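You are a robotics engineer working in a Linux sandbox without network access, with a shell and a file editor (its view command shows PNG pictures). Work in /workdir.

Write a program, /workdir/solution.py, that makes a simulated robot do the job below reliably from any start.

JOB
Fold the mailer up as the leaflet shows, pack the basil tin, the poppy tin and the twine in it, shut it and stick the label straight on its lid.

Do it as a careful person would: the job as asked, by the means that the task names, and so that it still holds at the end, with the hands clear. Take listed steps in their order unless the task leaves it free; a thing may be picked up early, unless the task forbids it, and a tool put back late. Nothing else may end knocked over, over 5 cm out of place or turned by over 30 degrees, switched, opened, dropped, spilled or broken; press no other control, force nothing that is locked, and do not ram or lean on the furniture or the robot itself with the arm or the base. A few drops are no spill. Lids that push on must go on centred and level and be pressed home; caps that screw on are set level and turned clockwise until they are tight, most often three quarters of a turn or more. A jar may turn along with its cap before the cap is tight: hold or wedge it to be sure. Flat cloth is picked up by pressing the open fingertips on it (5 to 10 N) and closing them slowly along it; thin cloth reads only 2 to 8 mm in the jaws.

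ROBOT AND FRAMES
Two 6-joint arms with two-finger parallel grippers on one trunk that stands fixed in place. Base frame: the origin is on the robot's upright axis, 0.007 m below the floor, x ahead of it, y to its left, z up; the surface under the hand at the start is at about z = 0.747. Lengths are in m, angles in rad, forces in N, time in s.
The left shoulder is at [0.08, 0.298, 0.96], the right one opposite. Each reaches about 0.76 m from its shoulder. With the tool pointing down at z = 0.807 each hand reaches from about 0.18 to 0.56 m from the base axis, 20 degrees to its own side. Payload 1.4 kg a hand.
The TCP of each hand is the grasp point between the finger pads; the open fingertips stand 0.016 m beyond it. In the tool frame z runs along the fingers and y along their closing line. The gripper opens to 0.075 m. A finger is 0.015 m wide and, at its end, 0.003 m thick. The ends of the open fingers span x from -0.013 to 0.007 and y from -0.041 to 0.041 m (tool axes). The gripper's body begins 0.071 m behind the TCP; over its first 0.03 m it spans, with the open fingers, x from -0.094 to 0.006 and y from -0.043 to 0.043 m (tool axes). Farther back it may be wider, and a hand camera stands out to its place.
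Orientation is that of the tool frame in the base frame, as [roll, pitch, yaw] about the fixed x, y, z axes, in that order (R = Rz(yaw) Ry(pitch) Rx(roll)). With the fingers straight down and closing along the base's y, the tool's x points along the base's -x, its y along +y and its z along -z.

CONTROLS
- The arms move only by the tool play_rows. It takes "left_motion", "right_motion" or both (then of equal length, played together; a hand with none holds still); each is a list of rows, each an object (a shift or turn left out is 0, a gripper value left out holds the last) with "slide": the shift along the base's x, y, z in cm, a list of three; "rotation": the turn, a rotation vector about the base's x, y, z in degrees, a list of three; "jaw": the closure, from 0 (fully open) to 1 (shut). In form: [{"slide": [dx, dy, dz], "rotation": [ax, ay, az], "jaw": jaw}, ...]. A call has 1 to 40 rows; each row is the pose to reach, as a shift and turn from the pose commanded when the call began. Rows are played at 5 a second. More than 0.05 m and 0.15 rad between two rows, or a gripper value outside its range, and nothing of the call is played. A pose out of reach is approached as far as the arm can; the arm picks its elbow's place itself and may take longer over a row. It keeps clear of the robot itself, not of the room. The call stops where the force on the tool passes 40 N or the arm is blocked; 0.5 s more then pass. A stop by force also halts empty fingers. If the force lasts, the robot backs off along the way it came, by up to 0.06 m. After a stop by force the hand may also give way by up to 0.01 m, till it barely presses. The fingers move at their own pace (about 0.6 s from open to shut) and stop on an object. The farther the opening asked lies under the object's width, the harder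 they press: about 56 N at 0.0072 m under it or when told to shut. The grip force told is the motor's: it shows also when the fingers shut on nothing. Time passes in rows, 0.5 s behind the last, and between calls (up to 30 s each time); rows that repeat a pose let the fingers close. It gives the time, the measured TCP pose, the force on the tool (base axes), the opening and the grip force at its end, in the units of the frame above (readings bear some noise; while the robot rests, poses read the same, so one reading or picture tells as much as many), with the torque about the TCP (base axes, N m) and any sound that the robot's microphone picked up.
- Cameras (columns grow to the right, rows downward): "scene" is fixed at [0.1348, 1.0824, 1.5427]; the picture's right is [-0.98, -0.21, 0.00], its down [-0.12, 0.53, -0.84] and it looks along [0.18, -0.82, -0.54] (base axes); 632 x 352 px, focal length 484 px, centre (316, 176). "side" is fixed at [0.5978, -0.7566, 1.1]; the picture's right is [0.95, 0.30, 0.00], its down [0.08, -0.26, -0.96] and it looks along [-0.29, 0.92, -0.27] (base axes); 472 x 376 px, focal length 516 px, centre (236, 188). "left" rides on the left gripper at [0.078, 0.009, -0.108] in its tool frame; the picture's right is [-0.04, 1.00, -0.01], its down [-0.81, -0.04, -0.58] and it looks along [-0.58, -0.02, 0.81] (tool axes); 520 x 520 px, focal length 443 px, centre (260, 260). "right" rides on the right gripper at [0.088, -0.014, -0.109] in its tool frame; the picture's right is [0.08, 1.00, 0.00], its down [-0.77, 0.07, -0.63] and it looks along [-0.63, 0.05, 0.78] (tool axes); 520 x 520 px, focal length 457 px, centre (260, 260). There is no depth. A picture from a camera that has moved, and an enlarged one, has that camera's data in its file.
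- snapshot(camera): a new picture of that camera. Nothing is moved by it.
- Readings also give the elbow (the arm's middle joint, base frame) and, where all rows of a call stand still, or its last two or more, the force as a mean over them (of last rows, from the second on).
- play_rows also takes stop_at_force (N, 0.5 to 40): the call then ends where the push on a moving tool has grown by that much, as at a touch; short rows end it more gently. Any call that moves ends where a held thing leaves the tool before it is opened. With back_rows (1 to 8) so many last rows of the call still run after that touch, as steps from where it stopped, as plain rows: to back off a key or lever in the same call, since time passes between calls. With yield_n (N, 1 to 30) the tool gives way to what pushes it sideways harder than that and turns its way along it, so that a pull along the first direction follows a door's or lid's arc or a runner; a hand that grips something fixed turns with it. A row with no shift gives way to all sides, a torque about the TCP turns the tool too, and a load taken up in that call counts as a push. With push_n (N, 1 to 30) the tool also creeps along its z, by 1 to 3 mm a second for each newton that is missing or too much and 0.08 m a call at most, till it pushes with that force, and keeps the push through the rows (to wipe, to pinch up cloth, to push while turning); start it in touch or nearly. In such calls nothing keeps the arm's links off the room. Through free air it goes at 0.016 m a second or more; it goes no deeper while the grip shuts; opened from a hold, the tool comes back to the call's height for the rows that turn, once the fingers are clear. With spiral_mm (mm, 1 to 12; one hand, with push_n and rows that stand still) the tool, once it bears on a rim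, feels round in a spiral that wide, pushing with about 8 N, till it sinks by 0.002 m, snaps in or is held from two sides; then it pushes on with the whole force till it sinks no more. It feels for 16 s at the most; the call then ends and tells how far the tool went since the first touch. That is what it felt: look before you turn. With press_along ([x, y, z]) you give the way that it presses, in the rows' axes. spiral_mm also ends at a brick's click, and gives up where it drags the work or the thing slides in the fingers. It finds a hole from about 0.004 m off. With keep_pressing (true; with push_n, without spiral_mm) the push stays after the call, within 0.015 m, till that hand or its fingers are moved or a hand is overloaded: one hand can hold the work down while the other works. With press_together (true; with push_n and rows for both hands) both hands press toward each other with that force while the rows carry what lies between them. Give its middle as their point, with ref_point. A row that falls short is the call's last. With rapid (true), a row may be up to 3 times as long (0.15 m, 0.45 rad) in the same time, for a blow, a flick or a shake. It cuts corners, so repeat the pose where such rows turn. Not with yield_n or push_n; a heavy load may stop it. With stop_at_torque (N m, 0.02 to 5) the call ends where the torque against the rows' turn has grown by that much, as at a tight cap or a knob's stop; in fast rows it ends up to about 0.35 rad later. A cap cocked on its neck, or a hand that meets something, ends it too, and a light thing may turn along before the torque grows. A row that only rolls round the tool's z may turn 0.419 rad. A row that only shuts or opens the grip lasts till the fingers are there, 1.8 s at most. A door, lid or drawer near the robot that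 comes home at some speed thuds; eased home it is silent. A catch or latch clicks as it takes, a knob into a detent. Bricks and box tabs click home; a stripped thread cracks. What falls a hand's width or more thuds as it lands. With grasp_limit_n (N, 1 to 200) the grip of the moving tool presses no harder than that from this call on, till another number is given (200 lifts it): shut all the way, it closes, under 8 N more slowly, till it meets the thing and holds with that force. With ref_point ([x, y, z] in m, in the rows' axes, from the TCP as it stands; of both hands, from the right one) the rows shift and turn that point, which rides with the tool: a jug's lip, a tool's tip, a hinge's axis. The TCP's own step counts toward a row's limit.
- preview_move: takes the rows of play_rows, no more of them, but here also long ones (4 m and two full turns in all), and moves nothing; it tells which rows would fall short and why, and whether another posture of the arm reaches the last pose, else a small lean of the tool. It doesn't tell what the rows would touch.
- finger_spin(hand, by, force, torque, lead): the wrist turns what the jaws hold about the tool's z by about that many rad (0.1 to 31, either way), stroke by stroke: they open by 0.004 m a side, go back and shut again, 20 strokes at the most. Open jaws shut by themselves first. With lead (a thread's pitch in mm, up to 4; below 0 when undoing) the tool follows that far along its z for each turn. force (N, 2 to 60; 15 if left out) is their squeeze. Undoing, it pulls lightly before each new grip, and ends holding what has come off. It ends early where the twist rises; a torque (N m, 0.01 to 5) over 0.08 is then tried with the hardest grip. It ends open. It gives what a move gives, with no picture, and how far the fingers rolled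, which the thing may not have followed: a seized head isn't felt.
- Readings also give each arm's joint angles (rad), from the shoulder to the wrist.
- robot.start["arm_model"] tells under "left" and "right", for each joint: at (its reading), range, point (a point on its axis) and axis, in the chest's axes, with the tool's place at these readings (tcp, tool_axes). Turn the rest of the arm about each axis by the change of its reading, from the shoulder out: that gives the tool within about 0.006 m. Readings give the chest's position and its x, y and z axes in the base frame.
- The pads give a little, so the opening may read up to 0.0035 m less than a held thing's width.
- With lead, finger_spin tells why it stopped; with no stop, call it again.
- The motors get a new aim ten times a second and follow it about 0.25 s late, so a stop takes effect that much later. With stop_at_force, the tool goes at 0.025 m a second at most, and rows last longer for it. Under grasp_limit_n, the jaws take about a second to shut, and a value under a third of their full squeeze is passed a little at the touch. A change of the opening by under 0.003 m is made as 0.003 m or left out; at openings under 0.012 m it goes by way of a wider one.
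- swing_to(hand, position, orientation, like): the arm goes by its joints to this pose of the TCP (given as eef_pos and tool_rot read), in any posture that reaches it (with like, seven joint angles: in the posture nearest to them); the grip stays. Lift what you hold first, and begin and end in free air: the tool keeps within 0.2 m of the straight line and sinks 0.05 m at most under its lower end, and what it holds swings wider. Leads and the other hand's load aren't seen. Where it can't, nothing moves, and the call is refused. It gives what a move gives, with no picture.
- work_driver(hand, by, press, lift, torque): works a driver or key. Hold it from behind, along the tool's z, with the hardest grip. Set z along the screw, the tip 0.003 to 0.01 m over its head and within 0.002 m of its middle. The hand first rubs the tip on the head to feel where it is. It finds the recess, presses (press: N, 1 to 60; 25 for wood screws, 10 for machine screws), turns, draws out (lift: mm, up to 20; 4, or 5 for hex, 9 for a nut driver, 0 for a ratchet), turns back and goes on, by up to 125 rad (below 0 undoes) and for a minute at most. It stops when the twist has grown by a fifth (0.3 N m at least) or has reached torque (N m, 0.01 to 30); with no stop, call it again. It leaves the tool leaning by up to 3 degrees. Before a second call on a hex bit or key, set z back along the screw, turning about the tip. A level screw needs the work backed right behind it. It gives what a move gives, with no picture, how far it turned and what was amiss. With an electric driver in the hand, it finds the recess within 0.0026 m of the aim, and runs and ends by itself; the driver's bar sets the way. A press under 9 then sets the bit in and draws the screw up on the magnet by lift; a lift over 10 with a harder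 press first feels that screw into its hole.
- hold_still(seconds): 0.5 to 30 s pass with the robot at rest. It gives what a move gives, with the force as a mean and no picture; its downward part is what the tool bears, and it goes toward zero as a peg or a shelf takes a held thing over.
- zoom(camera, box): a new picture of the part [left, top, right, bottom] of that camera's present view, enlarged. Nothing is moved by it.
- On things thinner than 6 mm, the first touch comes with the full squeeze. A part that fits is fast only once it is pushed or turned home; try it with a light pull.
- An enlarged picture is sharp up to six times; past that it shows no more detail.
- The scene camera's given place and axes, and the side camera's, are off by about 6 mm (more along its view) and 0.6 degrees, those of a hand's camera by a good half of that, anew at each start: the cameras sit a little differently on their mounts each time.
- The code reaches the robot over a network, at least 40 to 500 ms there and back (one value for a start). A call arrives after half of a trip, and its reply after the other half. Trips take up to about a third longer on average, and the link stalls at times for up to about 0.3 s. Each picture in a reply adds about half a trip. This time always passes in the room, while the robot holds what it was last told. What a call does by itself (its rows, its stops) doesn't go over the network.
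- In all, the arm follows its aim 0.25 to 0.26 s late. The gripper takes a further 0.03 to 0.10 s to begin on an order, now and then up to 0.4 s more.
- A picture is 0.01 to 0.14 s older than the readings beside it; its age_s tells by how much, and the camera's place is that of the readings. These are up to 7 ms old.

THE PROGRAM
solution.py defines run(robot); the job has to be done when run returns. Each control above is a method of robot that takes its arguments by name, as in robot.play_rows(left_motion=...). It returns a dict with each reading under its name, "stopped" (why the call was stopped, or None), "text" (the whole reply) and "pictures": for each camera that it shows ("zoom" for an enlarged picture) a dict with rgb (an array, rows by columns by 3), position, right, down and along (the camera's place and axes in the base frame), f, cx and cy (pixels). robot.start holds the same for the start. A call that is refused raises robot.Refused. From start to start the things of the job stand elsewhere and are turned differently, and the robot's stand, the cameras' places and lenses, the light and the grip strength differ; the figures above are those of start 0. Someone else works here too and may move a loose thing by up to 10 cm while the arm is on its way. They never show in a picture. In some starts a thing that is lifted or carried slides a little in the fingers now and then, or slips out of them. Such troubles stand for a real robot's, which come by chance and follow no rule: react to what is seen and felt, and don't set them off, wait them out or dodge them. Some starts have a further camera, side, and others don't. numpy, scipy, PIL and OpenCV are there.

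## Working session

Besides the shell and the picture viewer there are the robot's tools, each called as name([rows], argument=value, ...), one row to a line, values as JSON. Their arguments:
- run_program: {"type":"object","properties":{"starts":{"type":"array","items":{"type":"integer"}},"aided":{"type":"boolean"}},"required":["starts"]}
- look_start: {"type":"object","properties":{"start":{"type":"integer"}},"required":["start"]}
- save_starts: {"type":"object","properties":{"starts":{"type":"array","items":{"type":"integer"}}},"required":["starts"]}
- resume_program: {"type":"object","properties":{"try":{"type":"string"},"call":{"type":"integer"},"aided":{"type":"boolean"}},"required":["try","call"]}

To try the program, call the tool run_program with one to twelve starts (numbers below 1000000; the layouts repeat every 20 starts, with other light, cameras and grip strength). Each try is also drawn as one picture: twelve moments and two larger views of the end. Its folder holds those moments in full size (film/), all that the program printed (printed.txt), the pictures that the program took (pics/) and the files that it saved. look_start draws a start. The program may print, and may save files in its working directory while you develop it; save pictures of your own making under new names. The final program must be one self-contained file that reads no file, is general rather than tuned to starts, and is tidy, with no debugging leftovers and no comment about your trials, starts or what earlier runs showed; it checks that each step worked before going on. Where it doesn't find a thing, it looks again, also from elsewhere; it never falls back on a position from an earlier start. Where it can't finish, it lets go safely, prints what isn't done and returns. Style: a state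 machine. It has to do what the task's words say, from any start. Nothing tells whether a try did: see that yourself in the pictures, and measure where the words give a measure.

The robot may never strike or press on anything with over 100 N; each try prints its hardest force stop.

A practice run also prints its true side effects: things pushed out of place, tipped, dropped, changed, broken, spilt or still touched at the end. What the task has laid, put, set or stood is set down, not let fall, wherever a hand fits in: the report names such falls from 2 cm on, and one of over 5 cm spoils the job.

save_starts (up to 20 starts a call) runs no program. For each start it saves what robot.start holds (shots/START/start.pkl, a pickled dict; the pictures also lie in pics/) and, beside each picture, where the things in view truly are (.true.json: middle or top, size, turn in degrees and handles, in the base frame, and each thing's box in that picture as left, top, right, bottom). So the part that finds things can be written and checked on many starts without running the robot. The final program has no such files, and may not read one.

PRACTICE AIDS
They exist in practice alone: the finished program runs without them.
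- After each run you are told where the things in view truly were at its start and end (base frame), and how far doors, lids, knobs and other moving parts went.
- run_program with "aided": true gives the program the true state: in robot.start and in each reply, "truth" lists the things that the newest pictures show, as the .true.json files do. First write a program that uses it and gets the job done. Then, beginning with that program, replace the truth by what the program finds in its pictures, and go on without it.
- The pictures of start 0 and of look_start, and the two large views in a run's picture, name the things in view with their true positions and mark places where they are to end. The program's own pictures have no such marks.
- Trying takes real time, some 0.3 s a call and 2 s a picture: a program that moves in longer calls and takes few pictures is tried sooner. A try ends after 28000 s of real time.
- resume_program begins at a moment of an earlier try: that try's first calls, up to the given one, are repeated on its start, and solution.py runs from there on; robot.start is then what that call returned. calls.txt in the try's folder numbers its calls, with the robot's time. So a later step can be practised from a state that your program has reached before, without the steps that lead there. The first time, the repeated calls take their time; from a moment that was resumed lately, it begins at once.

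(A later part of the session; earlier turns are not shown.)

```bash
cd /workdir; ls; wc -l src/*; ls runs | tail -15; df -h /workdir | tail -1
```

```text
__pycache__
dryall
exp
last
mk
old
pics
runs
shots
solution.py
src
start0
tools
v
   152 src/a_kin.py
    98 src/b_model.py
   178 src/c_vision.py
   163 src/cc_shape.py
   118 src/cd_things.py
   303 src/d_arm.py
   154 src/e_site.py
   147 src/f_job.py
   474 src/g_fold.py
   219 src/h_pack.py
   157 src/i_main.py
  2163 total
075_start116
075_start117
075_start119
076_start100
076_start103
076_start104
076_start105
076_start107
076_start109
076_start111
076_start112
076_start113
076_start116
076_start118
076_start119
/dev/vda        252G  7.7G   74G  10% /
```

```bash
cd /workdir; cat src/d_arm.py
```

```text
# -------------------------------------------------------------------- arms

OPEN = 75.0
TIP = pose(16 * Z)


class Trouble(Exception):
    """A step did not work."""


def pointing(fingers, camera):
    """Hand orientation from the way the fingers point and the side on which the camera stands out."""
    z = unit(np.asarray(fingers, float))
    y = unit(np.cross(z, camera))
    return np.array([np.cross(y, z), y, z]).T


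@lru_cache(None)
def hand_shape(gap):
    """Balls (x, y, z, radius) that outline a hand, in the frame of its fingertips."""
    balls = []
    for back in (0, 8, 15, 22, 32, 42, 50, 57, 69):
        reach = np.interp(back, (0, 22, 42, 57), (7, 29, 55, 94))
        thick = np.interp(back, (0, 27, 69), (1.6, 6.5, 23.7))
        balls += [(x, s * (gap / 2 + y), -back, 0) for x in np.linspace(6.5, -reach, 2 + back // 12)
                  for y in (0, thick) for s in (1, -1)]
    balls += [(x, y, -92, 12) for x in np.linspace(-82, -6, 5) for y in np.linspace(-31, 31, 4)]
    balls += [(-44, 0, z, 33) for z in (-125, -150)] + [(-44, 0, -182, 42)]
    return np.array(balls + [(x, 0, -124, 8) for x in (10, 30, 50)] + [(85, 0, -124, 25)])


class Arm:
    """One arm: what it was told, what it reads, and where its fingertips truly are."""

    # Errors of the readings: base pose, joint zeros, sag per torque, joint scale, camera mount, lens.
    BASE, ZERO, SAG, SCALE, MOUNT, LENS = (slice(6 * k, 6 * k + 6) for k in range(6))
    SPREAD = np.r_[15, 15, 15, 0.015, 0.015, 0.02, 0.01, 0.02, 0.02, 0.05, 0.03, 0.06,
                   1e-6, 0.001, 0.001, 0.01, 0.008, 1e-6, [0.005] * 6, 3, 3, 3, [0.005] * 3, 0.008, 0.004, 0.004]
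    PLAY = vec(3.5, 2.0, 1.2, 1.1, 2.2, 1.3) / 1000
    STIFFNESS = vec(80, 80, 80, 10, 10, 10)
    MIDDLE = vec(0, 0.8, 1.5, 0.6, 0, 0)

    def __init__(self, side, start):
        self.side, self.sign = side, 1 if side == "left" else -1
        self.chain = Chain(start["arm_model"][side], np.array(start["chest position"]))
        self.errors = np.zeros(len(self.SPREAD))
        self.friction, self.bias = vec(6.5, 27, 16, 18, 17, 15) / 1000, vec(0, -4.5, -1.5, 0, 0, 0) / 1000
        self.aim = self.read_pose(start)
        self.way, self.gap_aim = np.zeros(6), 1000 * start[side + "_finger_gap"]
        self.push, self.turned, self.carrying, self.taken_at = np.zeros(3), None, [], None
        self.update(start)
        picture = Picture(start["pictures"][side])
        self.mount, self.lens = inv(self.read @ TIP) @ picture.told, (picture.f, picture.centre)
        self.goal, self.sights, self.fingers = self.tip, [], []

    def read_pose(self, reply):
        turn = Rotation.from_euler("xyz", reply[self.side + "_tool_rot"]).as_matrix()
        return pose(1000 * np.array(reply[self.side + "_eef_pos"]), turn)

    def update(self, reply):
        self.read = self.read_pose(reply)
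        self.q = self.chain.joints(reply[self.side + "_joint angles"])
        finer = self.chain.inverse(self.read)
        if np.abs(finer - self.q).max() < 0.01:
            self.q = finer
        self.lag = self.chain.inverse(self.aim) - self.q
        self.slack = np.clip((self.lag - self.bias) / self.friction, -1, 1)
        self.gap = 1000 * reply[self.side + "_finger_gap"]
        self.force = np.array(reply[self.side + "_ft_force"])

    def joint_errors(self, q, slack, errors):
        return (errors[self.ZERO] + errors[self.SAG] * self.chain.load(q) + errors[self.SCALE] * (q - self.MIDDLE)
                - self.PLAY * slack)

    def tip_at(self, q, slack, errors):
        true = self.chain.forward(q + self.joint_errors(q, slack, errors))
        return self.base_error(errors) @ true @ TIP

    def base_error(self, errors):
        return pose(self.chain.base) @ nudge(errors[self.BASE]) @ pose(-self.chain.base)

    @property
    def tip(self):
        return self.tip_at(self.q, self.slack, self.errors)

    def joints_for(self, tip):
        """The readings at which the fingertips truly stand at this pose."""
        true = self.chain.inverse(inv(self.base_error(self.errors)) @ tip @ inv(TIP))
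        return true - self.joint_errors(true - self.errors[self.ZERO], 0, self.errors)

    def margin(self, tip):
        return self.chain.margin(self.joints_for(tip))

    def joints_near(self, tip):
        """The same, but clear of the joints' stops: where need be the hand turns a little about its fingertips."""
        def misfit(q):
            T = self.tip_at(q, 0, self.errors)
            return np.r_[(T - tip)[:3, 3], 15 * rot_log(T[:3, :3] @ tip[:3, :3].T)]

        q, bounds = self.joints_for(tip), (self.chain.low + 0.08, self.chain.high - 0.08)
        if self.chain.margin(q) < 0.08:
            q = least_squares(misfit, np.clip(q, *bounds), lambda q: np.vstack([self.levers(q), 15 * self.chain.jacobian(q)[3:]]),
                              bounds, "dogbox", xtol=1e-4, max_nfev=60).x
            if np.any(apart(self.tip_at(q, 0, self.errors), tip) > vec(3, 0.5)):
                raise Trouble(f"the {self.side} arm can't reach {tip[:3, 3].round()}")
        return q

    def balls(self, q, gap, laden=True):
        """Middles and radii of balls that outline the hand, what it carries and the forearm."""
        (*_, elbow, wrist, centre, _), (*_, pitch, swing, _) = self.chain.frames(q)[1:]
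        hand = np.vstack([hand_shape(round(self.gap if self.carrying else gap)), *self.carrying * laden])
        links = np.vstack([np.linspace(wrist, elbow, 7), centre - 45 * swing, centre - 74 * swing, wrist + 10 * pitch, wrist - 10 * pitch])
        return (np.vstack([apply(self.tip_at(q, 0, self.errors), hand[:, :3]), apply(self.base_error(self.errors), links)]),
                np.r_[hand[:, 3], 42, [36] * 6, 38, 38, 40, 40])

    def drag(self, q):
        """How far each moving joint trails its aim."""
        return self.friction + vec(0, 0.002 * (abs(self.chain.load(q)[1]) - 9), 0, 0, 0, 0)

    def levers(self, q):
        J = self.chain.jacobian(q)
        return J[:3] + np.cross(J[3:].T, TIP[2, 3] * J[3:, 5]).T

    def bend(self, q):
        """Matrix of how far (rad) the joints yield to a newton on the fingertips."""
        return (self.levers(q) / self.STIFFNESS).T / 1000

    def lead(self, q, way, push):
        """The aim that brings the joints to q against their friction and play, with the fingertips pushing."""
        return q + way * (self.drag(q) + self.PLAY) + self.bias + self.bend(q) @ push

    def give(self):
        """Matrix of how far (mm) the fingertips yield to a newton."""
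        return self.levers(self.q) @ self.bend(self.q)

    def short(self):
        """What is left (mm) of the way to the goal."""
        return (self.goal - self.tip)[:3, 3]

    def place_camera(self, picture):
        """Corrects a picture's pose and lens by what is known of this arm's errors."""
        picture.pose = self.tip @ inv(self.read @ TIP) @ picture.told @ nudge(self.errors[self.MOUNT])
        zoom, *shift = self.errors[self.LENS]
        picture.f, picture.centre = picture.f * (1 + zoom), picture.centre + picture.f * np.array(shift)

    def pixel_misfit(self, matches, camera, errors):
        points, pixels, normals = matches
        local, (zoom, *shift), (f, centre) = apply(inv(camera), points), errors[self.LENS], self.lens
        return np.sum((centre + f * ((1 + zoom) * local[:, :2] / local[:, 2:] + shift) - pixels) * normals, 1)

    def add_sight(self, matches, camera):
        """Keeps matches between known points and pixels, allowing for a little unmodelled error at each pose."""
        matches = [column[::len(column) // 100 + 1] for column in matches]
        r = self.pixel_misfit(matches, camera, self.errors)
        J = np.array([self.pixel_misfit(matches, camera @ nudge(v), self.errors) - r
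                      for v in np.diag(np.repeat([0.5, 0.0015], 3))]).T
        noise = np.diag(0.7 ** 2 + 2 * r ** 2) + J @ J.T
        self.sights.append((self.q, self.slack, matches, np.linalg.inv(np.linalg.cholesky(noise))))

    def calibrate(self):
        def misfit(errors):
            mount = self.mount @ nudge(errors[self.MOUNT])
            return np.concatenate(
                [self.pixel_misfit(matches, mount, errors) for matches in self.fingers]
                + [white @ self.pixel_misfit(matches, self.tip_at(q, slack, errors) @ mount, errors)
                   for q, slack, matches, white in self.sights])

        self.errors, _ = gauss_newton(misfit, self.errors, self.SPREAD, 2, 50)
        self.errors, _ = gauss_newton(misfit, self.errors, self.SPREAD, 1, 3)
        self.goal = self.tip


class Body:
    """Both arms and the cameras."""

    def __init__(self, robot):
        self.robot = robot
        self.left, self.right = self.arms = Arm("left", robot.start), Arm("right", robot.start)
        self.card_green = {"left": 0.3, "right": 0.3, "scene": 0.3}
        self.scene_error = np.eye(4)
        self.scene_view = Picture(robot.snapshot(camera="scene")["pictures"]["scene"])
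        self.heard, self.resting = "", False

    def note(self, reply):
        for arm in self.arms:
            arm.update(reply)
        self.heard += " ".join(re.findall("heard:.*", reply["text"]))
        self.resting = False

    def play(self, aims, **options):
        """Plays lists of (joint aim, gap), one for each arm that moves, as rows."""
        steps = [{arm: (arm.chain.forward(np.clip(q, arm.chain.low + 0.01, arm.chain.high - 0.01)), gap)
                  for arm, (q, gap) in zip(aims, step)} for step in zip(*aims.values())]
        while steps:
            rows = [{arm: (arm.aim, arm.gap_aim) for arm in aims}]
            for ends in steps:
                last = rows[-1]
                parts = 1 + int(max(max(np.divide(apart(last[arm][0], ends[arm][0]), (49, 0.147))) for arm in aims))
                rows += [{arm: (blend(last[arm][0], end, (k + 1) / parts), gap) for arm, (end, gap) in ends.items()}
                         for k in range(parts)]
            chunk, steps = rows[1:41], rows[41:]
            motions = {arm.side + "_motion": [
                {"slide": ((T[:3, 3] - arm.aim[:3, 3]) / 10).tolist(),
                 "rotation": np.degrees(rot_log(T[:3, :3] @ arm.aim[:3, :3].T)).tolist(),
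                 "jaw": float(np.clip(1 - gap / OPEN, 0, 1))} for T, gap in (row[arm] for row in chunk)] for arm in aims}
            reply = self.robot.play_rows(**motions, **options)
            ended = reply["stopped"] or re.search(rf"would meet|out of reach[^(]*\b{len(chunk)}\b", reply["text"])
            for arm in aims:
                arm.aim, arm.gap_aim = (arm.read_pose(reply), chunk[-1][arm][1]) if ended else chunk[-1][arm]
            self.note(reply)
            if ended:
                self.regain()
            passing = re.search(r"row (\d+)[^:\n]*: the (arm would meet|held thing left)", reply["text"])
            dropped = "left the tool" in reply["text"] and any(arm.carrying for arm in aims)
            if passing and not dropped and len(rows) > 2:
                steps = rows[int(passing[1]) + 1:] or rows[-1:]
            elif (dropped or reply["stopped"] and not passing
                  or ended and any(apart(arm.read, chunk[-1][arm][0])[0] > 35 and not arm.push.any() for arm in aims)):
                for arm in aims:
                    arm.goal, arm.push, arm.turned = arm.tip, np.zeros(3), None
                    arm.carrying = [] if dropped else arm.carrying
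                raise Trouble(f"a move ended early: {reply['stopped'] or 'out of reach'}")

    def regain(self):
        """After a call that ended early the commanded poses are unknown; a swing to a given pose settles each."""
        for arm in self.arms:
            try:
                self.note(self.robot.swing_to(hand=arm.side, position=(arm.aim[:3, 3] / 1000).tolist(),
                                              orientation=Rotation.from_matrix(arm.aim[:3, :3]).as_euler("xyz").tolist()))
            except self.robot.Refused as e:
                print('regain refused', e)
                arm.aim = arm.read

    def move(self, paths, speed=60.0, **options):
        """Moves one or both arms in step. A waypoint gives any of: fingertip pose, gap, force to push with."""
        aims = {arm: [] for arm in paths}
        last = {arm: [arm.gap_aim, arm.push, arm.goal] for arm in paths}
        turned = {arm: arm.q - arm.PLAY * arm.slack if arm.turned is None else arm.turned for arm in paths}
        ways = {arm: arm.way for arm in paths}
        for step in zip(*paths.values()):
            ends, count = {arm: list(last[arm]) for arm in paths}, 1
            for arm, waypoint in zip(paths, step):
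                for part in waypoint if isinstance(waypoint, tuple) else [waypoint]:
                    ends[arm][np.ndim(part)] = part
                (gap0, push0, T0), (gap, push, T) = last[arm], ends[arm]
                change = (*apart(T0, T), abs(gap - gap0), np.linalg.norm(push - push0))
                count = max(count, 1 + int(max(change / vec(speed / 5, min(0.13, speed / 500), 20, speed / 20))))
            for arm in paths:
                (gap0, push0, T0), (gap, push, T) = last[arm], ends[arm]
                for t in np.arange(1, count + 1) / count:
                    q = arm.joints_near(blend(T0, T, t))
                    moved = np.abs(q - turned[arm]) > 0.002
                    ways[arm] = np.where(moved, np.sign(q - turned[arm]), ways[arm])
                    turned[arm] = np.where(moved, q, turned[arm])
                    if T is T0:
                        strain = arm.bend(q) @ (push - push0)
                        ways[arm] = np.where(np.abs(strain) > arm.friction, np.sign(strain), ways[arm])
                    aims[arm].append((arm.lead(q, ways[arm], push0 + t * (push - push0)), gap0 + t * (gap - gap0)))
            last = ends
        for arm in paths:
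            (_, arm.push, arm.goal), arm.way, arm.turned = last[arm], ways[arm], turned[arm]
        self.play(aims, **options)

    def settle(self, *arms, tolerance=1.2, tries=3):
        """Takes out what friction left of the last move; for hands in free air."""
        for _ in range(tries):
            aims = {}
            for arm in arms:
                if apart(arm.tip, arm.goal)[0] > tolerance:
                    q = arm.joints_near(arm.goal)
                    short = q - (arm.q - arm.PLAY * arm.slack)
                    back = short * arm.way < -0.003
                    arm.way = np.where(back, -arm.way, arm.way)
                    aims[arm] = [(np.where(back, arm.lead(q, arm.way, arm.push), arm.q + arm.lag + short), arm.gap_aim)] * 2
            if not aims:
                return
            self.play(aims)

    def look(self, arm):
        """A picture from a hand's camera, once the arms have come to rest."""
        if not self.resting:
            self.note(self.robot.hold_still(seconds=0.7))
            self.resting = True
        data = self.robot.snapshot(camera=arm.side)["pictures"][arm.side]
        picture = Picture(data, self.card_green[arm.side])
        arm.place_camera(picture)
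        return picture

    def overview(self, points=None):
        """A picture from the scene camera, enlarged about the given points."""
        self.scene_view.pose = self.scene_view.told @ self.scene_error
        if points is None:
            data = self.robot.snapshot(camera="scene")["pictures"]["scene"]
        else:
            pixels = self.scene_view.project(points).reshape(-1, 2)
            low = np.clip(pixels.min(0) - 4, 0, self.scene_view.size - 30)
            high = np.clip(pixels.max(0) + 4, low + 30, self.scene_view.size)
            data = self.robot.zoom(camera="scene", box=[int(v) for v in (*low, *high)])["pictures"]["zoom"]
        picture = Picture(data, self.card_green["scene"])
        picture.pose = picture.told @ self.scene_error
        return picture
```

```bash
cd /workdir; cat src/e_site.py src/f_job.py
```

```text
# ------------------------------------------------------------ hand placing

class Site:
    """Hand poses about a frame, written for the left hand and mirrored for the right one."""

    def __init__(self, frame, arm):
        self.frame, self.mirror = frame, vec(1, arm.sign, 1)

    def __call__(self, point, attitude, gap=0.0, finger=None):
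        """Waypoint with the fingertips' middle at the point, or the tip of the finger that lies toward `finger`."""
        R = pointing(*(self.mirror * way for way in attitude))
        aside = 0 if finger is None else np.sign(R[:, 1] @ (self.mirror * finger)) * gap / 2
        return self.frame @ pose(self.mirror * point - aside * R[:, 1], R), gap

    def force(self, *newtons):
        return (self.frame[:3, :3] @ (self.mirror * newtons),)


def lean(ahead, inward, camera):
    """Attitude of fingers that point down, leaning by so many degrees ahead and toward the other arm."""
    return vec(np.tan(np.radians(ahead)), -np.tan(np.radians(inward)), -1), camera


def bulge(attitude, way, length):
    """How far the shut fingers stand out from their tips' middle in a direction, over so much of their length."""
    outline = [(x, y * (1.6 + 0.18 * back), -back) for back in (0, length) for x in (6.5, -7 - back) for y in (1, -1)]
    return (np.array(outline) @ pointing(*attitude).T @ way).max()


def bearing(degrees):
    """Camera side that is turned outward from the robot's side by so much."""
    return rot(Z, -degrees) @ -X


def box_distance(points, low, high):
    beyond = np.maximum(np.subtract(low, points), np.subtract(points, high))
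    return np.linalg.norm(np.maximum(beyond, 0), axis=-1) + np.minimum(beyond.max(-1), 0)


def feeder_distance(label, points):
    """Distance from the feeder, and from the end of the label that stands out over it."""
    local = apply(inv(label), points)
    return np.minimum(box_distance(local, (-20, -61, -99), (101, 61, 2)), box_distance(local, (-43, -31, -2), (0, 31, 2)))


def zone_distance(zones, point):
    """Distance along the table from the nearest of the zones, each given by points that span it."""
    return -max(cv2.pointPolygonTest(cv2.convexHull(zone[:, :2].astype(np.float32)), point[:2].tolist(), True)
                for zone in zones)


def swung(panel, degrees, point):
    """Where a point of the flat blank gets to when its panel alone is folded."""
    return apply(hinge(*PANELS[panel][1:3], degrees), point)


class Good:
    """A tin or the twine: an upright drum."""

    def __init__(self, top, radius):
        self.top, self.radius = top, radius

    def distance(self, points):
        return np.maximum(np.hypot(*(points - self.top).T[:2]) - self.radius, points[:, 2] - self.top[2])


class Workplace(Body):
    """What is known of the things on the table, and moves that keep clear of them."""

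    def __init__(self, robot):
        super().__init__(robot)
        self.mailer, self.feeder, self.goods = None, None, {}
        self.folds, self.measured, self.utmost = (dict.fromkeys(PANELS, 0.0) for _ in range(3))
        self.fixed = set()

    @property
    def table(self):
        return self.mailer[2, 3] - CARD / 2

    def other(self, arm):
        return self.left if arm is self.right else self.right

    def site(self, arm, offset=0 * Z):
        return Site(pose(offset) @ self.mailer @ pose(1.0 * Z), arm)

    def rest(self, arm):
        return pose((250, arm.sign * 430, 985), pointing((0.1, 0.1 * arm.sign, -1), (-1, -0.6 * arm.sign, 0))), OPEN

    def gauge(self, arm, *ignored):
        """A function that tells how much room (mm) the arm has at given joint angles and gap."""
        card, idle = cKDTree(card_points(self.mailer, self.folds)), self.other(arm)
        middles, sizes = idle.balls(idle.q, idle.gap)
        obstacles = {"card": lambda points: card.query(points, distance_upper_bound=90)[0] - CARD,
                     "stand": lambda points: box_distance(points, (-200, -440, 0), (170, 440, 850)),
                     "arm": lambda points: (cdist(points, middles) - sizes).min(1) - 15,
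                     **{name: good.distance for name, good in self.goods.items()}}
        if self.feeder is not None:
            obstacles["feeder"] = lambda points: feeder_distance(self.feeder, points)

        def room(q, gap):
            points, radii = arm.balls(q, gap)
            distances = [distance(points) for name, distance in obstacles.items() if name not in ignored]
            return (np.array(distances + [points[:, 2] - self.table + 20 * (radii == 0)]) - radii).min()

        return room

    def ease(self, arm, waypoints, room):
        """The least room at these waypoints, with the joints' stops counted in; below zero they can't be used."""
        joints = [(arm.joints_for(tip), gap) for tip, gap in waypoints]
        return min(min(200 * (arm.chain.margin(q) - 0.05), room(q, gap)) for q, gap in joints)

    def travel(self, arm, waypoint, speed=200):
        """Takes a hand through free air, by the shortest of a few routes that keeps clear of everything."""
        (goal, gap), room = waypoint, self.gauge(arm)
        if np.allclose(goal, arm.goal) and gap == arm.gap_aim:
            return

        def detours(tip):
            ways = -70 * tip[:3, 2], 70 * Z, 150 * Z - 40 * X, vec(-20, 110 * arm.sign, 70)
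            return [[]] + [[arm.joints_for(T)] for T in (pose(way) @ tip for way in ways) if arm.margin(T) > 0]

        ends = [arm.joints_near(arm.goal), arm.joints_near(goal)]
        middles = [[], [arm.joints_for(self.rest(arm)[0])]]
        routes = [np.array(ends[:1] + sum(stops, []) + ends[1:])
                  for stops in product(detours(arm.goal), middles, detours(goal))]
        first, last, best = room(ends[0], arm.gap), room(ends[1], gap), (-np.inf, None)
        for stops in sorted(routes, key=lambda route: np.abs(np.diff(route, axis=0)).sum()):
            joints = np.vstack([np.linspace(a, b, 2 + int(np.abs((b - a) * (2, 2, 1.5, 1, 1, 1)).max() / 0.11))[1:]
                                for a, b in zip(stops, stops[1:])])
            gaps, steps = np.linspace(arm.gap_aim, gap, len(joints) + 1)[1:], np.arange(len(joints))
            wanted = np.minimum(first + 2 * steps, last + 2 * steps[::-1]).clip(max=20) - 2
            spare = min(room(q, g) - least for q, g, least in zip(joints, gaps, wanted))
            if spare > best[0] + 1:
                best = spare, [(arm.tip_at(q, 0, arm.errors), g) for q, g in zip(joints[:-1], gaps)]
            if spare >= 0:
                break
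        self.trace(f'{arm.side} travel spare {best[0]:.0f} ends {first:.0f} {last:.0f}', best[0] < 0 or last < 2)
        if best[0] < -14:
            raise Trouble(f"the {arm.side} hand has no free way to {goal[:3, 3].round()}")
        self.move({arm: best[1] + [waypoint]}, speed)

    def view(self, arm, point, distance, turned=0):
        """Takes a picture of a point from above, with the camera's bearing as near to the given one as there is room."""
        room, options = self.gauge(arm), []
        toward = unit((arm.chain.base - point) * (1, 1, 0))
        for slant, side in product((10, 22, 35, 48), (0, 45, -45, 90, -90)):
            up = Z * np.cos(np.radians(slant)) + toward * np.sin(np.radians(slant))
            R = pointing(-up, rot(Z, -arm.sign * side) @ toward) @ rot(Y, 24)
            waypoint = pose(point + distance * up - R @ (85, 0, -124), R), arm.gap_aim if arm.carrying else OPEN
            options.append((min(15, self.ease(arm, [waypoint], room)) - slant / 10 - abs(side - turned) / 45, waypoint))
        self.travel(arm, max(options, key=lambda option: option[0])[1])
        return self.look(arm)


# ---------------------------------------------------------- finding things

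# Views of the blank: fingertip place, lean ahead and inward, camera bearing, gap.
CALIBRATION_VIEWS = [((30, 80, 170), 10, 0, 0, OPEN), ((40, 90, 130), 0, 0, 0, 0), ((30, 130, 80), 0, 45, 70, 0),
                     ((60, 130, 70), 10, 35, -40, OPEN), ((0, 120, 70), 0, 0, -60, 0), ((-40, 110, 60), 0, 0, 90, 0),
                     ((-40, 40, 70), 25, 20, 40, 0), ((130, 100, 80), 35, 10, 20, 0), ((150, 90, 90), 0, 15, 120, 0),
                     ((40, 110, 80), -25, 35, 120, 0)]
GOODS = "basil tin", "poppy tin", "twine"
# How the sides and the lid stand where they have not stayed shut.
SPRUNG_OPEN = [{side + " outer": 52, side + " top": 30, side + " inner": 74} for side in ("left", "right")] + [{"lid": 48, "flap": 60}]


class Seeing(Workplace):
    def clear_view(self):
        """Takes the hands to where they hide least of the table from the scene camera."""
        table = np.array(list(product(range(220, 620, 30), range(-260, 320, 30), [742])))

        def waiting(arm):
            places = [hinge(arm.chain.base, Z, arm.sign * degrees) @ self.rest(arm)[0] for degrees in (0, 45, -70)]
            return min(places, key=lambda T: self.scene_view.hidden(table, arm.balls(arm.joints_for(T), OPEN)).sum())

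        self.move({arm: [self.rest(arm), waiting(arm)] for arm in self.arms}, 200)

    def find_mailer(self):
        self.clear_view()
        self.mailer, score = find_blank(self.overview(), 742.0)
        picture = self.overview(apply(self.mailer, 1.15 * BLANK_RIM[0]))
        picture.card_green = self.card_green["scene"] = card_green_at(picture, self.mailer)
        sight = sight_blank(picture, inv(self.mailer) @ picture.pose, 30, 0.03)
        if not sight or sight[3] < 0.3:
            self.mailer = None
            raise Trouble("the mailer is not to be seen")
        (points, pixels, normals), share = sight[2:]

        def level(v):
            return self.mailer @ pose(v[:3], rotvec(v[3] * Z))

        def misfit(v):
            return np.sum((picture.project(apply(level(v), points), picture.told @ nudge(v[4:])) - pixels) * normals, 1)

        spread = np.r_[50, 50, 15, 0.2, [4] * 3, [0.007] * 3]
        v, _ = gauss_newton(misfit, np.zeros(10), spread, 3, 100)
        v, _ = gauss_newton(misfit, v, spread, 3)
        self.mailer, self.scene_error = level(v), nudge(v[4:])
        self.trace(f'scene {score:.2f} {share:.2f} {len(points)}')

    def calibrate(self, arm, views):
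        """Learns the errors of an arm's readings from pictures of the flat blank."""
        out = []
        for point, ahead, inward, side, gap in views:
            waypoint = self.site(arm)(point, lean(ahead, inward, bearing(side)), gap)
            if self.ease(arm, [waypoint], self.gauge(arm)) < 8:
                out += ['-']
                continue
            self.travel(arm, waypoint)
            picture = self.look(arm)
            if not arm.sights:
                picture.card_green = self.card_green[arm.side] = card_green_at(picture, self.mailer)
            if len(arm.fingers) < 4:
                arm.fingers.append(finger_edges(picture, arm.mount @ nudge(arm.errors[arm.MOUNT]), arm.gap))
            sight = sight_blank(picture, inv(self.mailer) @ picture.pose)
            if sight and sight[3] > 0.5:
                points, pixels, normals = sight[2]
                arm.add_sight((apply(self.mailer, points), pixels, normals), self.mailer @ sight[0])
                arm.calibrate()
            out += ['%.1f' % apart(self.mailer @ sight[0] @ inv(arm.mount @ nudge(arm.errors[arm.MOUNT])), arm.tip)[0] if sight and sight[3] > 0.5 else 'x']
        self.trace(arm.side[0] + ' cal ' + ' '.join(out))

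    def find_things(self, attempt):
        self.find_mailer()
        self.travel(self.left, self.rest(self.left))
        self.calibrate(self.right, CALIBRATION_VIEWS[:2])
        self.find_feeder()
        self.calibrate(self.right, CALIBRATION_VIEWS[2:8])
        self.travel(self.right, self.rest(self.right))
        self.calibrate(self.left, CALIBRATION_VIEWS[:8])
        self.find_goods()

    def outlook(self, arm):
        return self.site(arm)((-60, 160, 190), lean(17, 4, Y), OPEN)

    def unsettled(self):
        """The folds that were worked on since they were last measured, and so may have come out any way."""
        return [name for name in PANELS if self.folds[name] != self.measured[name]]

    def measure(self, pictures, loose=()):
        """Fits the mailer's place and folds to the pictures, and gives the share of its edges that were found."""
        self.utmost.update({name: max(self.utmost[name], self.folds[name]) for name in self.unsettled()})
        ranges = {name: np.arange(-48 if "front ear" in name else 0, self.utmost[name] + 12, 4)
                  for name in loose if name not in ("floor", *self.fixed)}
        guesses = [self.folds] + [self.measured] * (self.measured != self.folds)
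        guesses += [{**self.folds, **sprung} for sprung in SPRUNG_OPEN if set(sprung) <= set(loose)]
        guesses = [{**guess, "floor": tipped} for guess in guesses for tipped in [0] + [guess["back"] - 4] * bool(15 < guess["back"] < 42)]
        views = [CardView(picture, self.arms) for picture in pictures]
        mailer, folds, share = fit_shape(views, self.mailer, guesses, ranges, self.fixed)
        self.fitted(pictures, mailer, folds, share, loose)
        if share > 0.4:
            self.mailer, self.measured = mailer, dict(folds)
            self.folds.update(folds)
        return share

    def survey(self):
        """Measures the mailer, if need be more than once; hands that hold nothing go where they see it well."""
        share, loose = 1, self.unsettled()
        for _ in range(4):
            expected, doubting = self.mailer, share < 0.55
            for arm in sorted(self.arms, key=lambda arm: -self.ease(arm, [self.outlook(arm)], self.gauge(arm))):
                if not arm.push.any() and not arm.carrying:
                    self.travel(arm, self.outlook(arm))
            pictures = [self.look(arm) for arm in self.arms]
            if doubting:
                pictures.append(self.overview(card_points(self.mailer, self.folds)[:, None] + np.outer((-100, 100), X + Y)))
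            share = self.measure(pictures, PANELS if doubting else loose)
            if share > (0.4 if doubting else 0.55) and apart(expected, self.mailer)[0] < 25:
                return
        raise Trouble("the mailer can't be made out")

    def label_in(self, picture, guess=None):
        """The pose of the label on its feeder, or None."""
        if guess is None:
            guess = find_label(TopView(picture, self.arms, self.table + 75, 3.0))
        label = None if guess is None else fit_label(picture, self.arms, guess, vec(12, 12, 4, 0.02, 0.02, 0.1))
        return None if label is None else pose(label[:3, 3], rot(Z, yaw_of(label)))

    def goods_in(self, picture):
        view = TopView(picture, self.arms, self.table + 20, 1.0)
        return {name: Good(*drum) for name, drum in {**find_tins(view), **find_twine(view)}.items()}

    def find_feeder(self):
        """Looks for the label where it was last seen, then all over the right of the table."""
        places = [] if self.feeder is None else [(self.feeder[:3, 3], 240)]
        places += [(vec(x, y, self.table + 75), 360) for x, y in ((480, -290), (400, -420), (640, -420), (640, -180), (340, -200))]
        for place, distance in places:
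            label = self.label_in(self.view(self.right, place, distance))
            if label is not None:
                self.feeder = label
                return
        raise Trouble("the label is not to be seen")

    def find_goods(self, names=GOODS):
        for x, y in (480, 280), (320, 300), (640, 330), (470, 480), (600, 120), (400, 40), (280, 480), (620, 520), (250, 130):
            self.goods.update(self.goods_in(self.view(self.left, vec(x, y, self.table), 420)))
            if all(name in self.goods for name in names):
                return
        raise Trouble("not to be seen: " + ", ".join(name for name in names if name not in self.goods))
```

```bash
cd /workdir; ls -la runs/076_start113 | head -20; head -c 5000 runs/076_start113/calls.txt; echo; head -c 3000 runs/076_start113/trace.txt
```

```text
total 4712
drwxr-xr-x   4 agent agent    4096 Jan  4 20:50 .
drwxr-xr-x 120 agent agent    4096 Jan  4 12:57 ..
-rw-r--r--   1 agent agent 1065091 Jan  1  1970 calls.txt
drwxr-xr-x   2 agent agent    4096 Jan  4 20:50 film
-rw-r--r--   1 agent agent 1099711 Jan  1  1970 film.png
-rw-r--r--   1 agent agent  290649 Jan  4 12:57 log.pkl
drwxr-xr-x   2 agent agent    4096 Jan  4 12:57 pics
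-rw-r--r--   1 agent agent       0 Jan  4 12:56 printed.txt
-rw-r--r--   1 agent agent  121173 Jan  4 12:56 solution.py
-rw-r--r--   1 agent agent  673335 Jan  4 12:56 state_1_FIND.pkl
-rw-r--r--   1 agent agent 1543658 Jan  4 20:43 trace.txt
1 0.1 s snapshot
2 3.6 s play_rows
3 3.8 s snapshot
4 4.1 s zoom
5 7.9 s play_rows
6 11.5 s play_rows
7 12.8 s hold_still
8 13.0 s snapshot
9 14.8 s play_rows
10 16.1 s hold_still
11 16.3 s snapshot
12 19.1 s play_rows
13 20.4 s hold_still
14 20.6 s snapshot
15 25.3 s play_rows
16 26.6 s hold_still
17 26.9 s snapshot
18 29.9 s play_rows
19 31.2 s hold_still
20 31.4 s snapshot
21 36.8 s play_rows
22 37.7 s swing_to
23 38.5 s swing_to
24 39.4 s play_rows
25 40.2 s swing_to
26 41.1 s swing_to
27 41.9 s play_rows
28 42.8 s swing_to
29 43.6 s swing_to
30 44.5 s play_rows
31 45.3 s swing_to
32 46.2 s swing_to
33 47.1 s play_rows
34 47.9 s swing_to
35 48.8 s swing_to
36 49.6 s play_rows
37 50.5 s swing_to
38 51.3 s swing_to
39 52.1 s play_rows
40 53.0 s swing_to
41 53.8 s swing_to
42 54.7 s play_rows
43 55.5 s swing_to
44 56.3 s swing_to
45 57.2 s play_rows
46 58.0 s swing_to
47 58.9 s swing_to
48 59.7 s play_rows
49 60.6 s swing_to
50 61.4 s swing_to
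51 62.2 s play_rows
52 63.1 s swing_to
53 63.9 s swing_to
54 64.8 s play_rows
55 65.6 s swing_to
56 66.4 s swing_to
57 67.3 s play_rows
58 68.1 s swing_to
59 69.0 s swing_to
60 69.8 s play_rows
61 70.7 s swing_to
62 71.5 s swing_to
63 72.3 s play_rows
64 73.2 s swing_to
65 74.0 s swing_to
66 74.9 s play_rows
67 75.7 s swing_to
68 76.6 s swing_to
69 77.4 s play_rows
70 78.3 s swing_to
71 79.1 s swing_to
72 80.0 s play_rows
73 80.8 s swing_to
74 81.7 s swing_to
75 82.5 s play_rows
76 83.5 s swing_to
77 84.3 s swing_to
78 85.1 s play_rows
79 86.0 s swing_to
80 86.8 s swing_to
81 87.7 s play_rows
82 88.5 s swing_to
83 89.4 s swing_to
84 90.2 s play_rows
85 91.1 s swing_to
86 91.9 s swing_to
87 92.8 s play_rows
88 93.6 s swing_to
89 94.4 s swing_to
90 95.3 s play_rows
91 96.1 s swing_to
92 97.0 s swing_to
93 97.8 s play_rows
94 98.7 s swing_to
95 99.5 s swing_to
96 100.3 s play_rows
97 101.2 s swing_to
98 102.0 s swing_to
99 102.8 s play_rows
100 103.7 s swing_to
101 104.5 s swing_to
102 105.4 s play_rows
103 106.2 s swing_to
104 107.1 s swing_to
105 107.9 s play_rows
106 108.8 s swing_to
107 109.6 s swing_to
108 110.5 s play_rows
109 111.3 s swing_to
110 112.1 s swing_to
111 113.0 s play_rows
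112 113.8 s swing_to
113 114.7 s swing_to
114 115.5 s play_rows
115 116.4 s swing_to
116 117.2 s swing_to
117 118.0 s play_rows
118 118.9 s swing_to
119 119.7 s swing_to
120 120.5 s play_rows
121 121.4 s swing_to
122 122.2 s swing_to
123 123.1 s play_rows
124 123.9 s swing_to
125 124.8 s swing_to
126 125.6 s play_rows
127 126.4 s swing_to
128 127.3 s swing_to
129 128.1 s play_rows
130 129.0 s swing_to
131 129.8 s swing_to
132 130.6 s play_rows
133 131.5 s swing_to
134 132.3 s swing_to
135 133.2 s play_rows
136 134.0 s swing_to
137 134.9 s swing_to
138 135.7 s play_rows
139 136.6 s swing_to
140 137.4 s swing_to
141 138.2 s play_rows
142 139.1 s swing_to
143 139.9 s swing_to
144 140.8 s play_rows
145 141.6 s swing_to
146 142.5 s swing_to
147 143.4 s play_rows
148 144.2 s swing_to
149 145.1 s swing_to
150 145.9 s play_rows
151 146.8 s swing_to
152 147.6 s swing_to
153 148.4 s play_rows
154 149.3 s swing_to
155 150.2 s swing_to
156 151.0 s play_rows
157 151.8 s swing_to
158 152.7 s swing_to
159 153.5 s play_rows
160 154.4 s swing_to
161 155.2 s swing_to
162 156.1 s play_rows
163 156.9 s swing_to
164 157.8 s swing_to
165 158.6 s play_rows
166 159.4 s swing_to
167 160.3 s swing_to
168 161.1 s play_rows
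169 162.0 s swing_to
170 162.8 s swing_to
171 163.7 s play_rows
172 164.5 s swing_to
173 165.3 s swing_to
174 166.2 s play_rows
175 167.1 s swing_to
176 167.9 s swing_to
177 168.8 s play_rows
178 169.6 s swing_to
179 170.4 s swing_to
180 171.3 s play_rows
181 172.1 s swing_to
182 173.0 s swing_to
183 173.8 s play_rows
184 174.7 s swing_to
185 175.6 s swing_to
186 176.4 s play_rows
187 177.3 s swing_to
188 178.1 s swing_to
189 178.9 s play_rows
190 179.8 s swing_to
191 180.6 s swing_to
192 181.5 s play_rows
193 182.3 s swing_to
194 183.2 s swing_to
195 184.0 s play_rows
196 184.8 s swing_to
197 185.7 s swing_to
198 186.5 s play_rows
199 187.4 s swing_to
200 188.2 s swing_to
201 189.1 s play_rows
202 189.9 s swing_to
203 190.7 s swing_to
204 191.6 s play_rows
205 192.4 s swing_to
206 193.3 s swing_to
207 194.1 s play_rows
208 195.0 s swing_to
209 195.8 s swing_to
210 196.7 s play_rows
211 197.5 s swing_to
212 198.4 s swing_to
213 199.2 s play_rows
214 200.2 s swing_to
215 201.0 s swing_to
216 201.9 s play_rows
217 202.8 s swing_to
218 203.6 s swing_to
219 204.5 s play_rows
220 205.3 s swing_to
221 206.2 s swing_to
222 207.0 s play_rows
223 207.8 s swing_to
224 208.7 s swing_to
225 209.5 s play_rows
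226 210.4 s swing_to
227 211.2 s swing_to
228 212.1 s play_rows
229 212.9 s swing_to
230 213.7 s swing_to
231 214.6 s play_rows
232 215.4 s swing_to
233 216.3 s swing_to
234 217.1 s play_rows
235 217.9 s swing_to
236 218.8 s swing_to
237 219.6 s play_rows
238 220.5 s swing_to
239 221.3 s swing_to
240 222.2 s play_rows
241 223.0 s swing_to
242 223.8 s swing_to
243 224.7 s play_rows
244 225.5 s swing
FIND #0 call 1 t 0
    scene 0.52 0.77 290
    r cal 1.4 0.3
  label [14] [ 541. -484.  820.] -4.6 err [-7.   1.8  9.4] 0.1 0.90
  [21] ["right hand row 23 (row 23: the arm would meet the robot's body; short by 0.003 m and 0.105 rad)"]
  [24] ["right hand row 1 (row 1: the arm would meet the robot's body; short by 0.006 m and 0.105 rad)"]
  [27] ["right hand row 1 (row 1: the arm would meet the robot's body; short by 0.006 m and 0.105 rad)"]
  [30] ["right hand row 1 (row 1: the arm would meet the robot's body; short by 0.005 m and 0.105 rad)"]
  [33] ["right hand row 1 (row 1: the arm would meet the robot's body; short by 0.005 m and 0.105 rad)"]
  [36] ["right hand row 1 (row 1: the arm would meet the robot's body; short by 0.005 m and 0.105 rad)"]
  [39] ["right hand row 1 (row 1: the arm would meet the robot's body; short by 0.006 m and 0.105 rad)"]
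  [42] ["right hand row 1 (row 1: the arm would meet the robot's body; short by 0.005 m and 0.105 rad)"]
  [45] ["right hand row 1 (row 1: the arm would meet the robot's body; short by 0.005 m and 0.105 rad)"]
  [48] ["right hand row 1 (row 1: the arm would meet the robot's body; short by 0.005 m and 0.105 rad)"]
  [51] ["right hand row 1 (row 1: the arm would meet the robot's body; short by 0.005 m and 0.105 rad)"]
  [54] ["right hand row 1 (row 1: the arm would meet the robot's body; short by 0.006 m and 0.105 rad)"]
  [57] ["right hand row 1 (row 1: the arm would meet the robot's body; short by 0.006 m and 0.105 rad)"]
  [60] ["right hand row 1 (row 1: the arm would meet the robot's body; short by 0.006 m and 0.105 rad)"]
  [63] ["right hand row 1 (row 1: the arm would meet the robot's body; short by 0.005 m and 0.105 rad)"]
  [66] ["right hand row 1 (row 1: the arm would meet the robot's body; short by 0.005 m and 0.105 rad)"]
  [69] ["right hand row 1 (row 1: the arm would meet the robot's body; short by 0.005 m and 0.105 rad)"]
  [72] ["right hand row 1 (row 1: the arm would meet the robot's body; short by 0.006 m and 0.105 rad)"]
  [75] ["right hand row 1 (row 1: the arm would meet the robot's body; short by 0.006 m and 0.105 rad)"]
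  [78] ["right hand row 1 (row 1: the arm would meet the robot's body; short by 0.005 m and 0.105 rad)"]
  [81] ["right hand row 1 (row 1: the arm would meet the robot's body; short by 0.006 m and 0.105 rad)"]
  [84] ["right hand row 1 (row 1: the arm would meet the robot's body; short by 0.005 m and 0.105 rad)"]
  [87] ["right hand row 1 (row 1: the arm would meet the robot's body; short by 0.006 m and 0.105 rad)"]
  [90] ["right hand row 1 (row 1: the arm would meet the robot's body; short by 0.005 m and 0.105 rad)"]
  [93] ["right hand row 1 (row 1: the arm would meet the robot's body; short by 0.005 m and 0.105 rad)"]
  [96] ["right hand row 1 (row 1: the arm would meet the robot's body; short by 0.005 m and 0.105 rad)"]
  [99] ["right hand row 1 (row 1: the arm would meet the robot's body; short by 0.006 m and 0.105 rad)"]
  [102] ["right hand row 1 (row 1:
```

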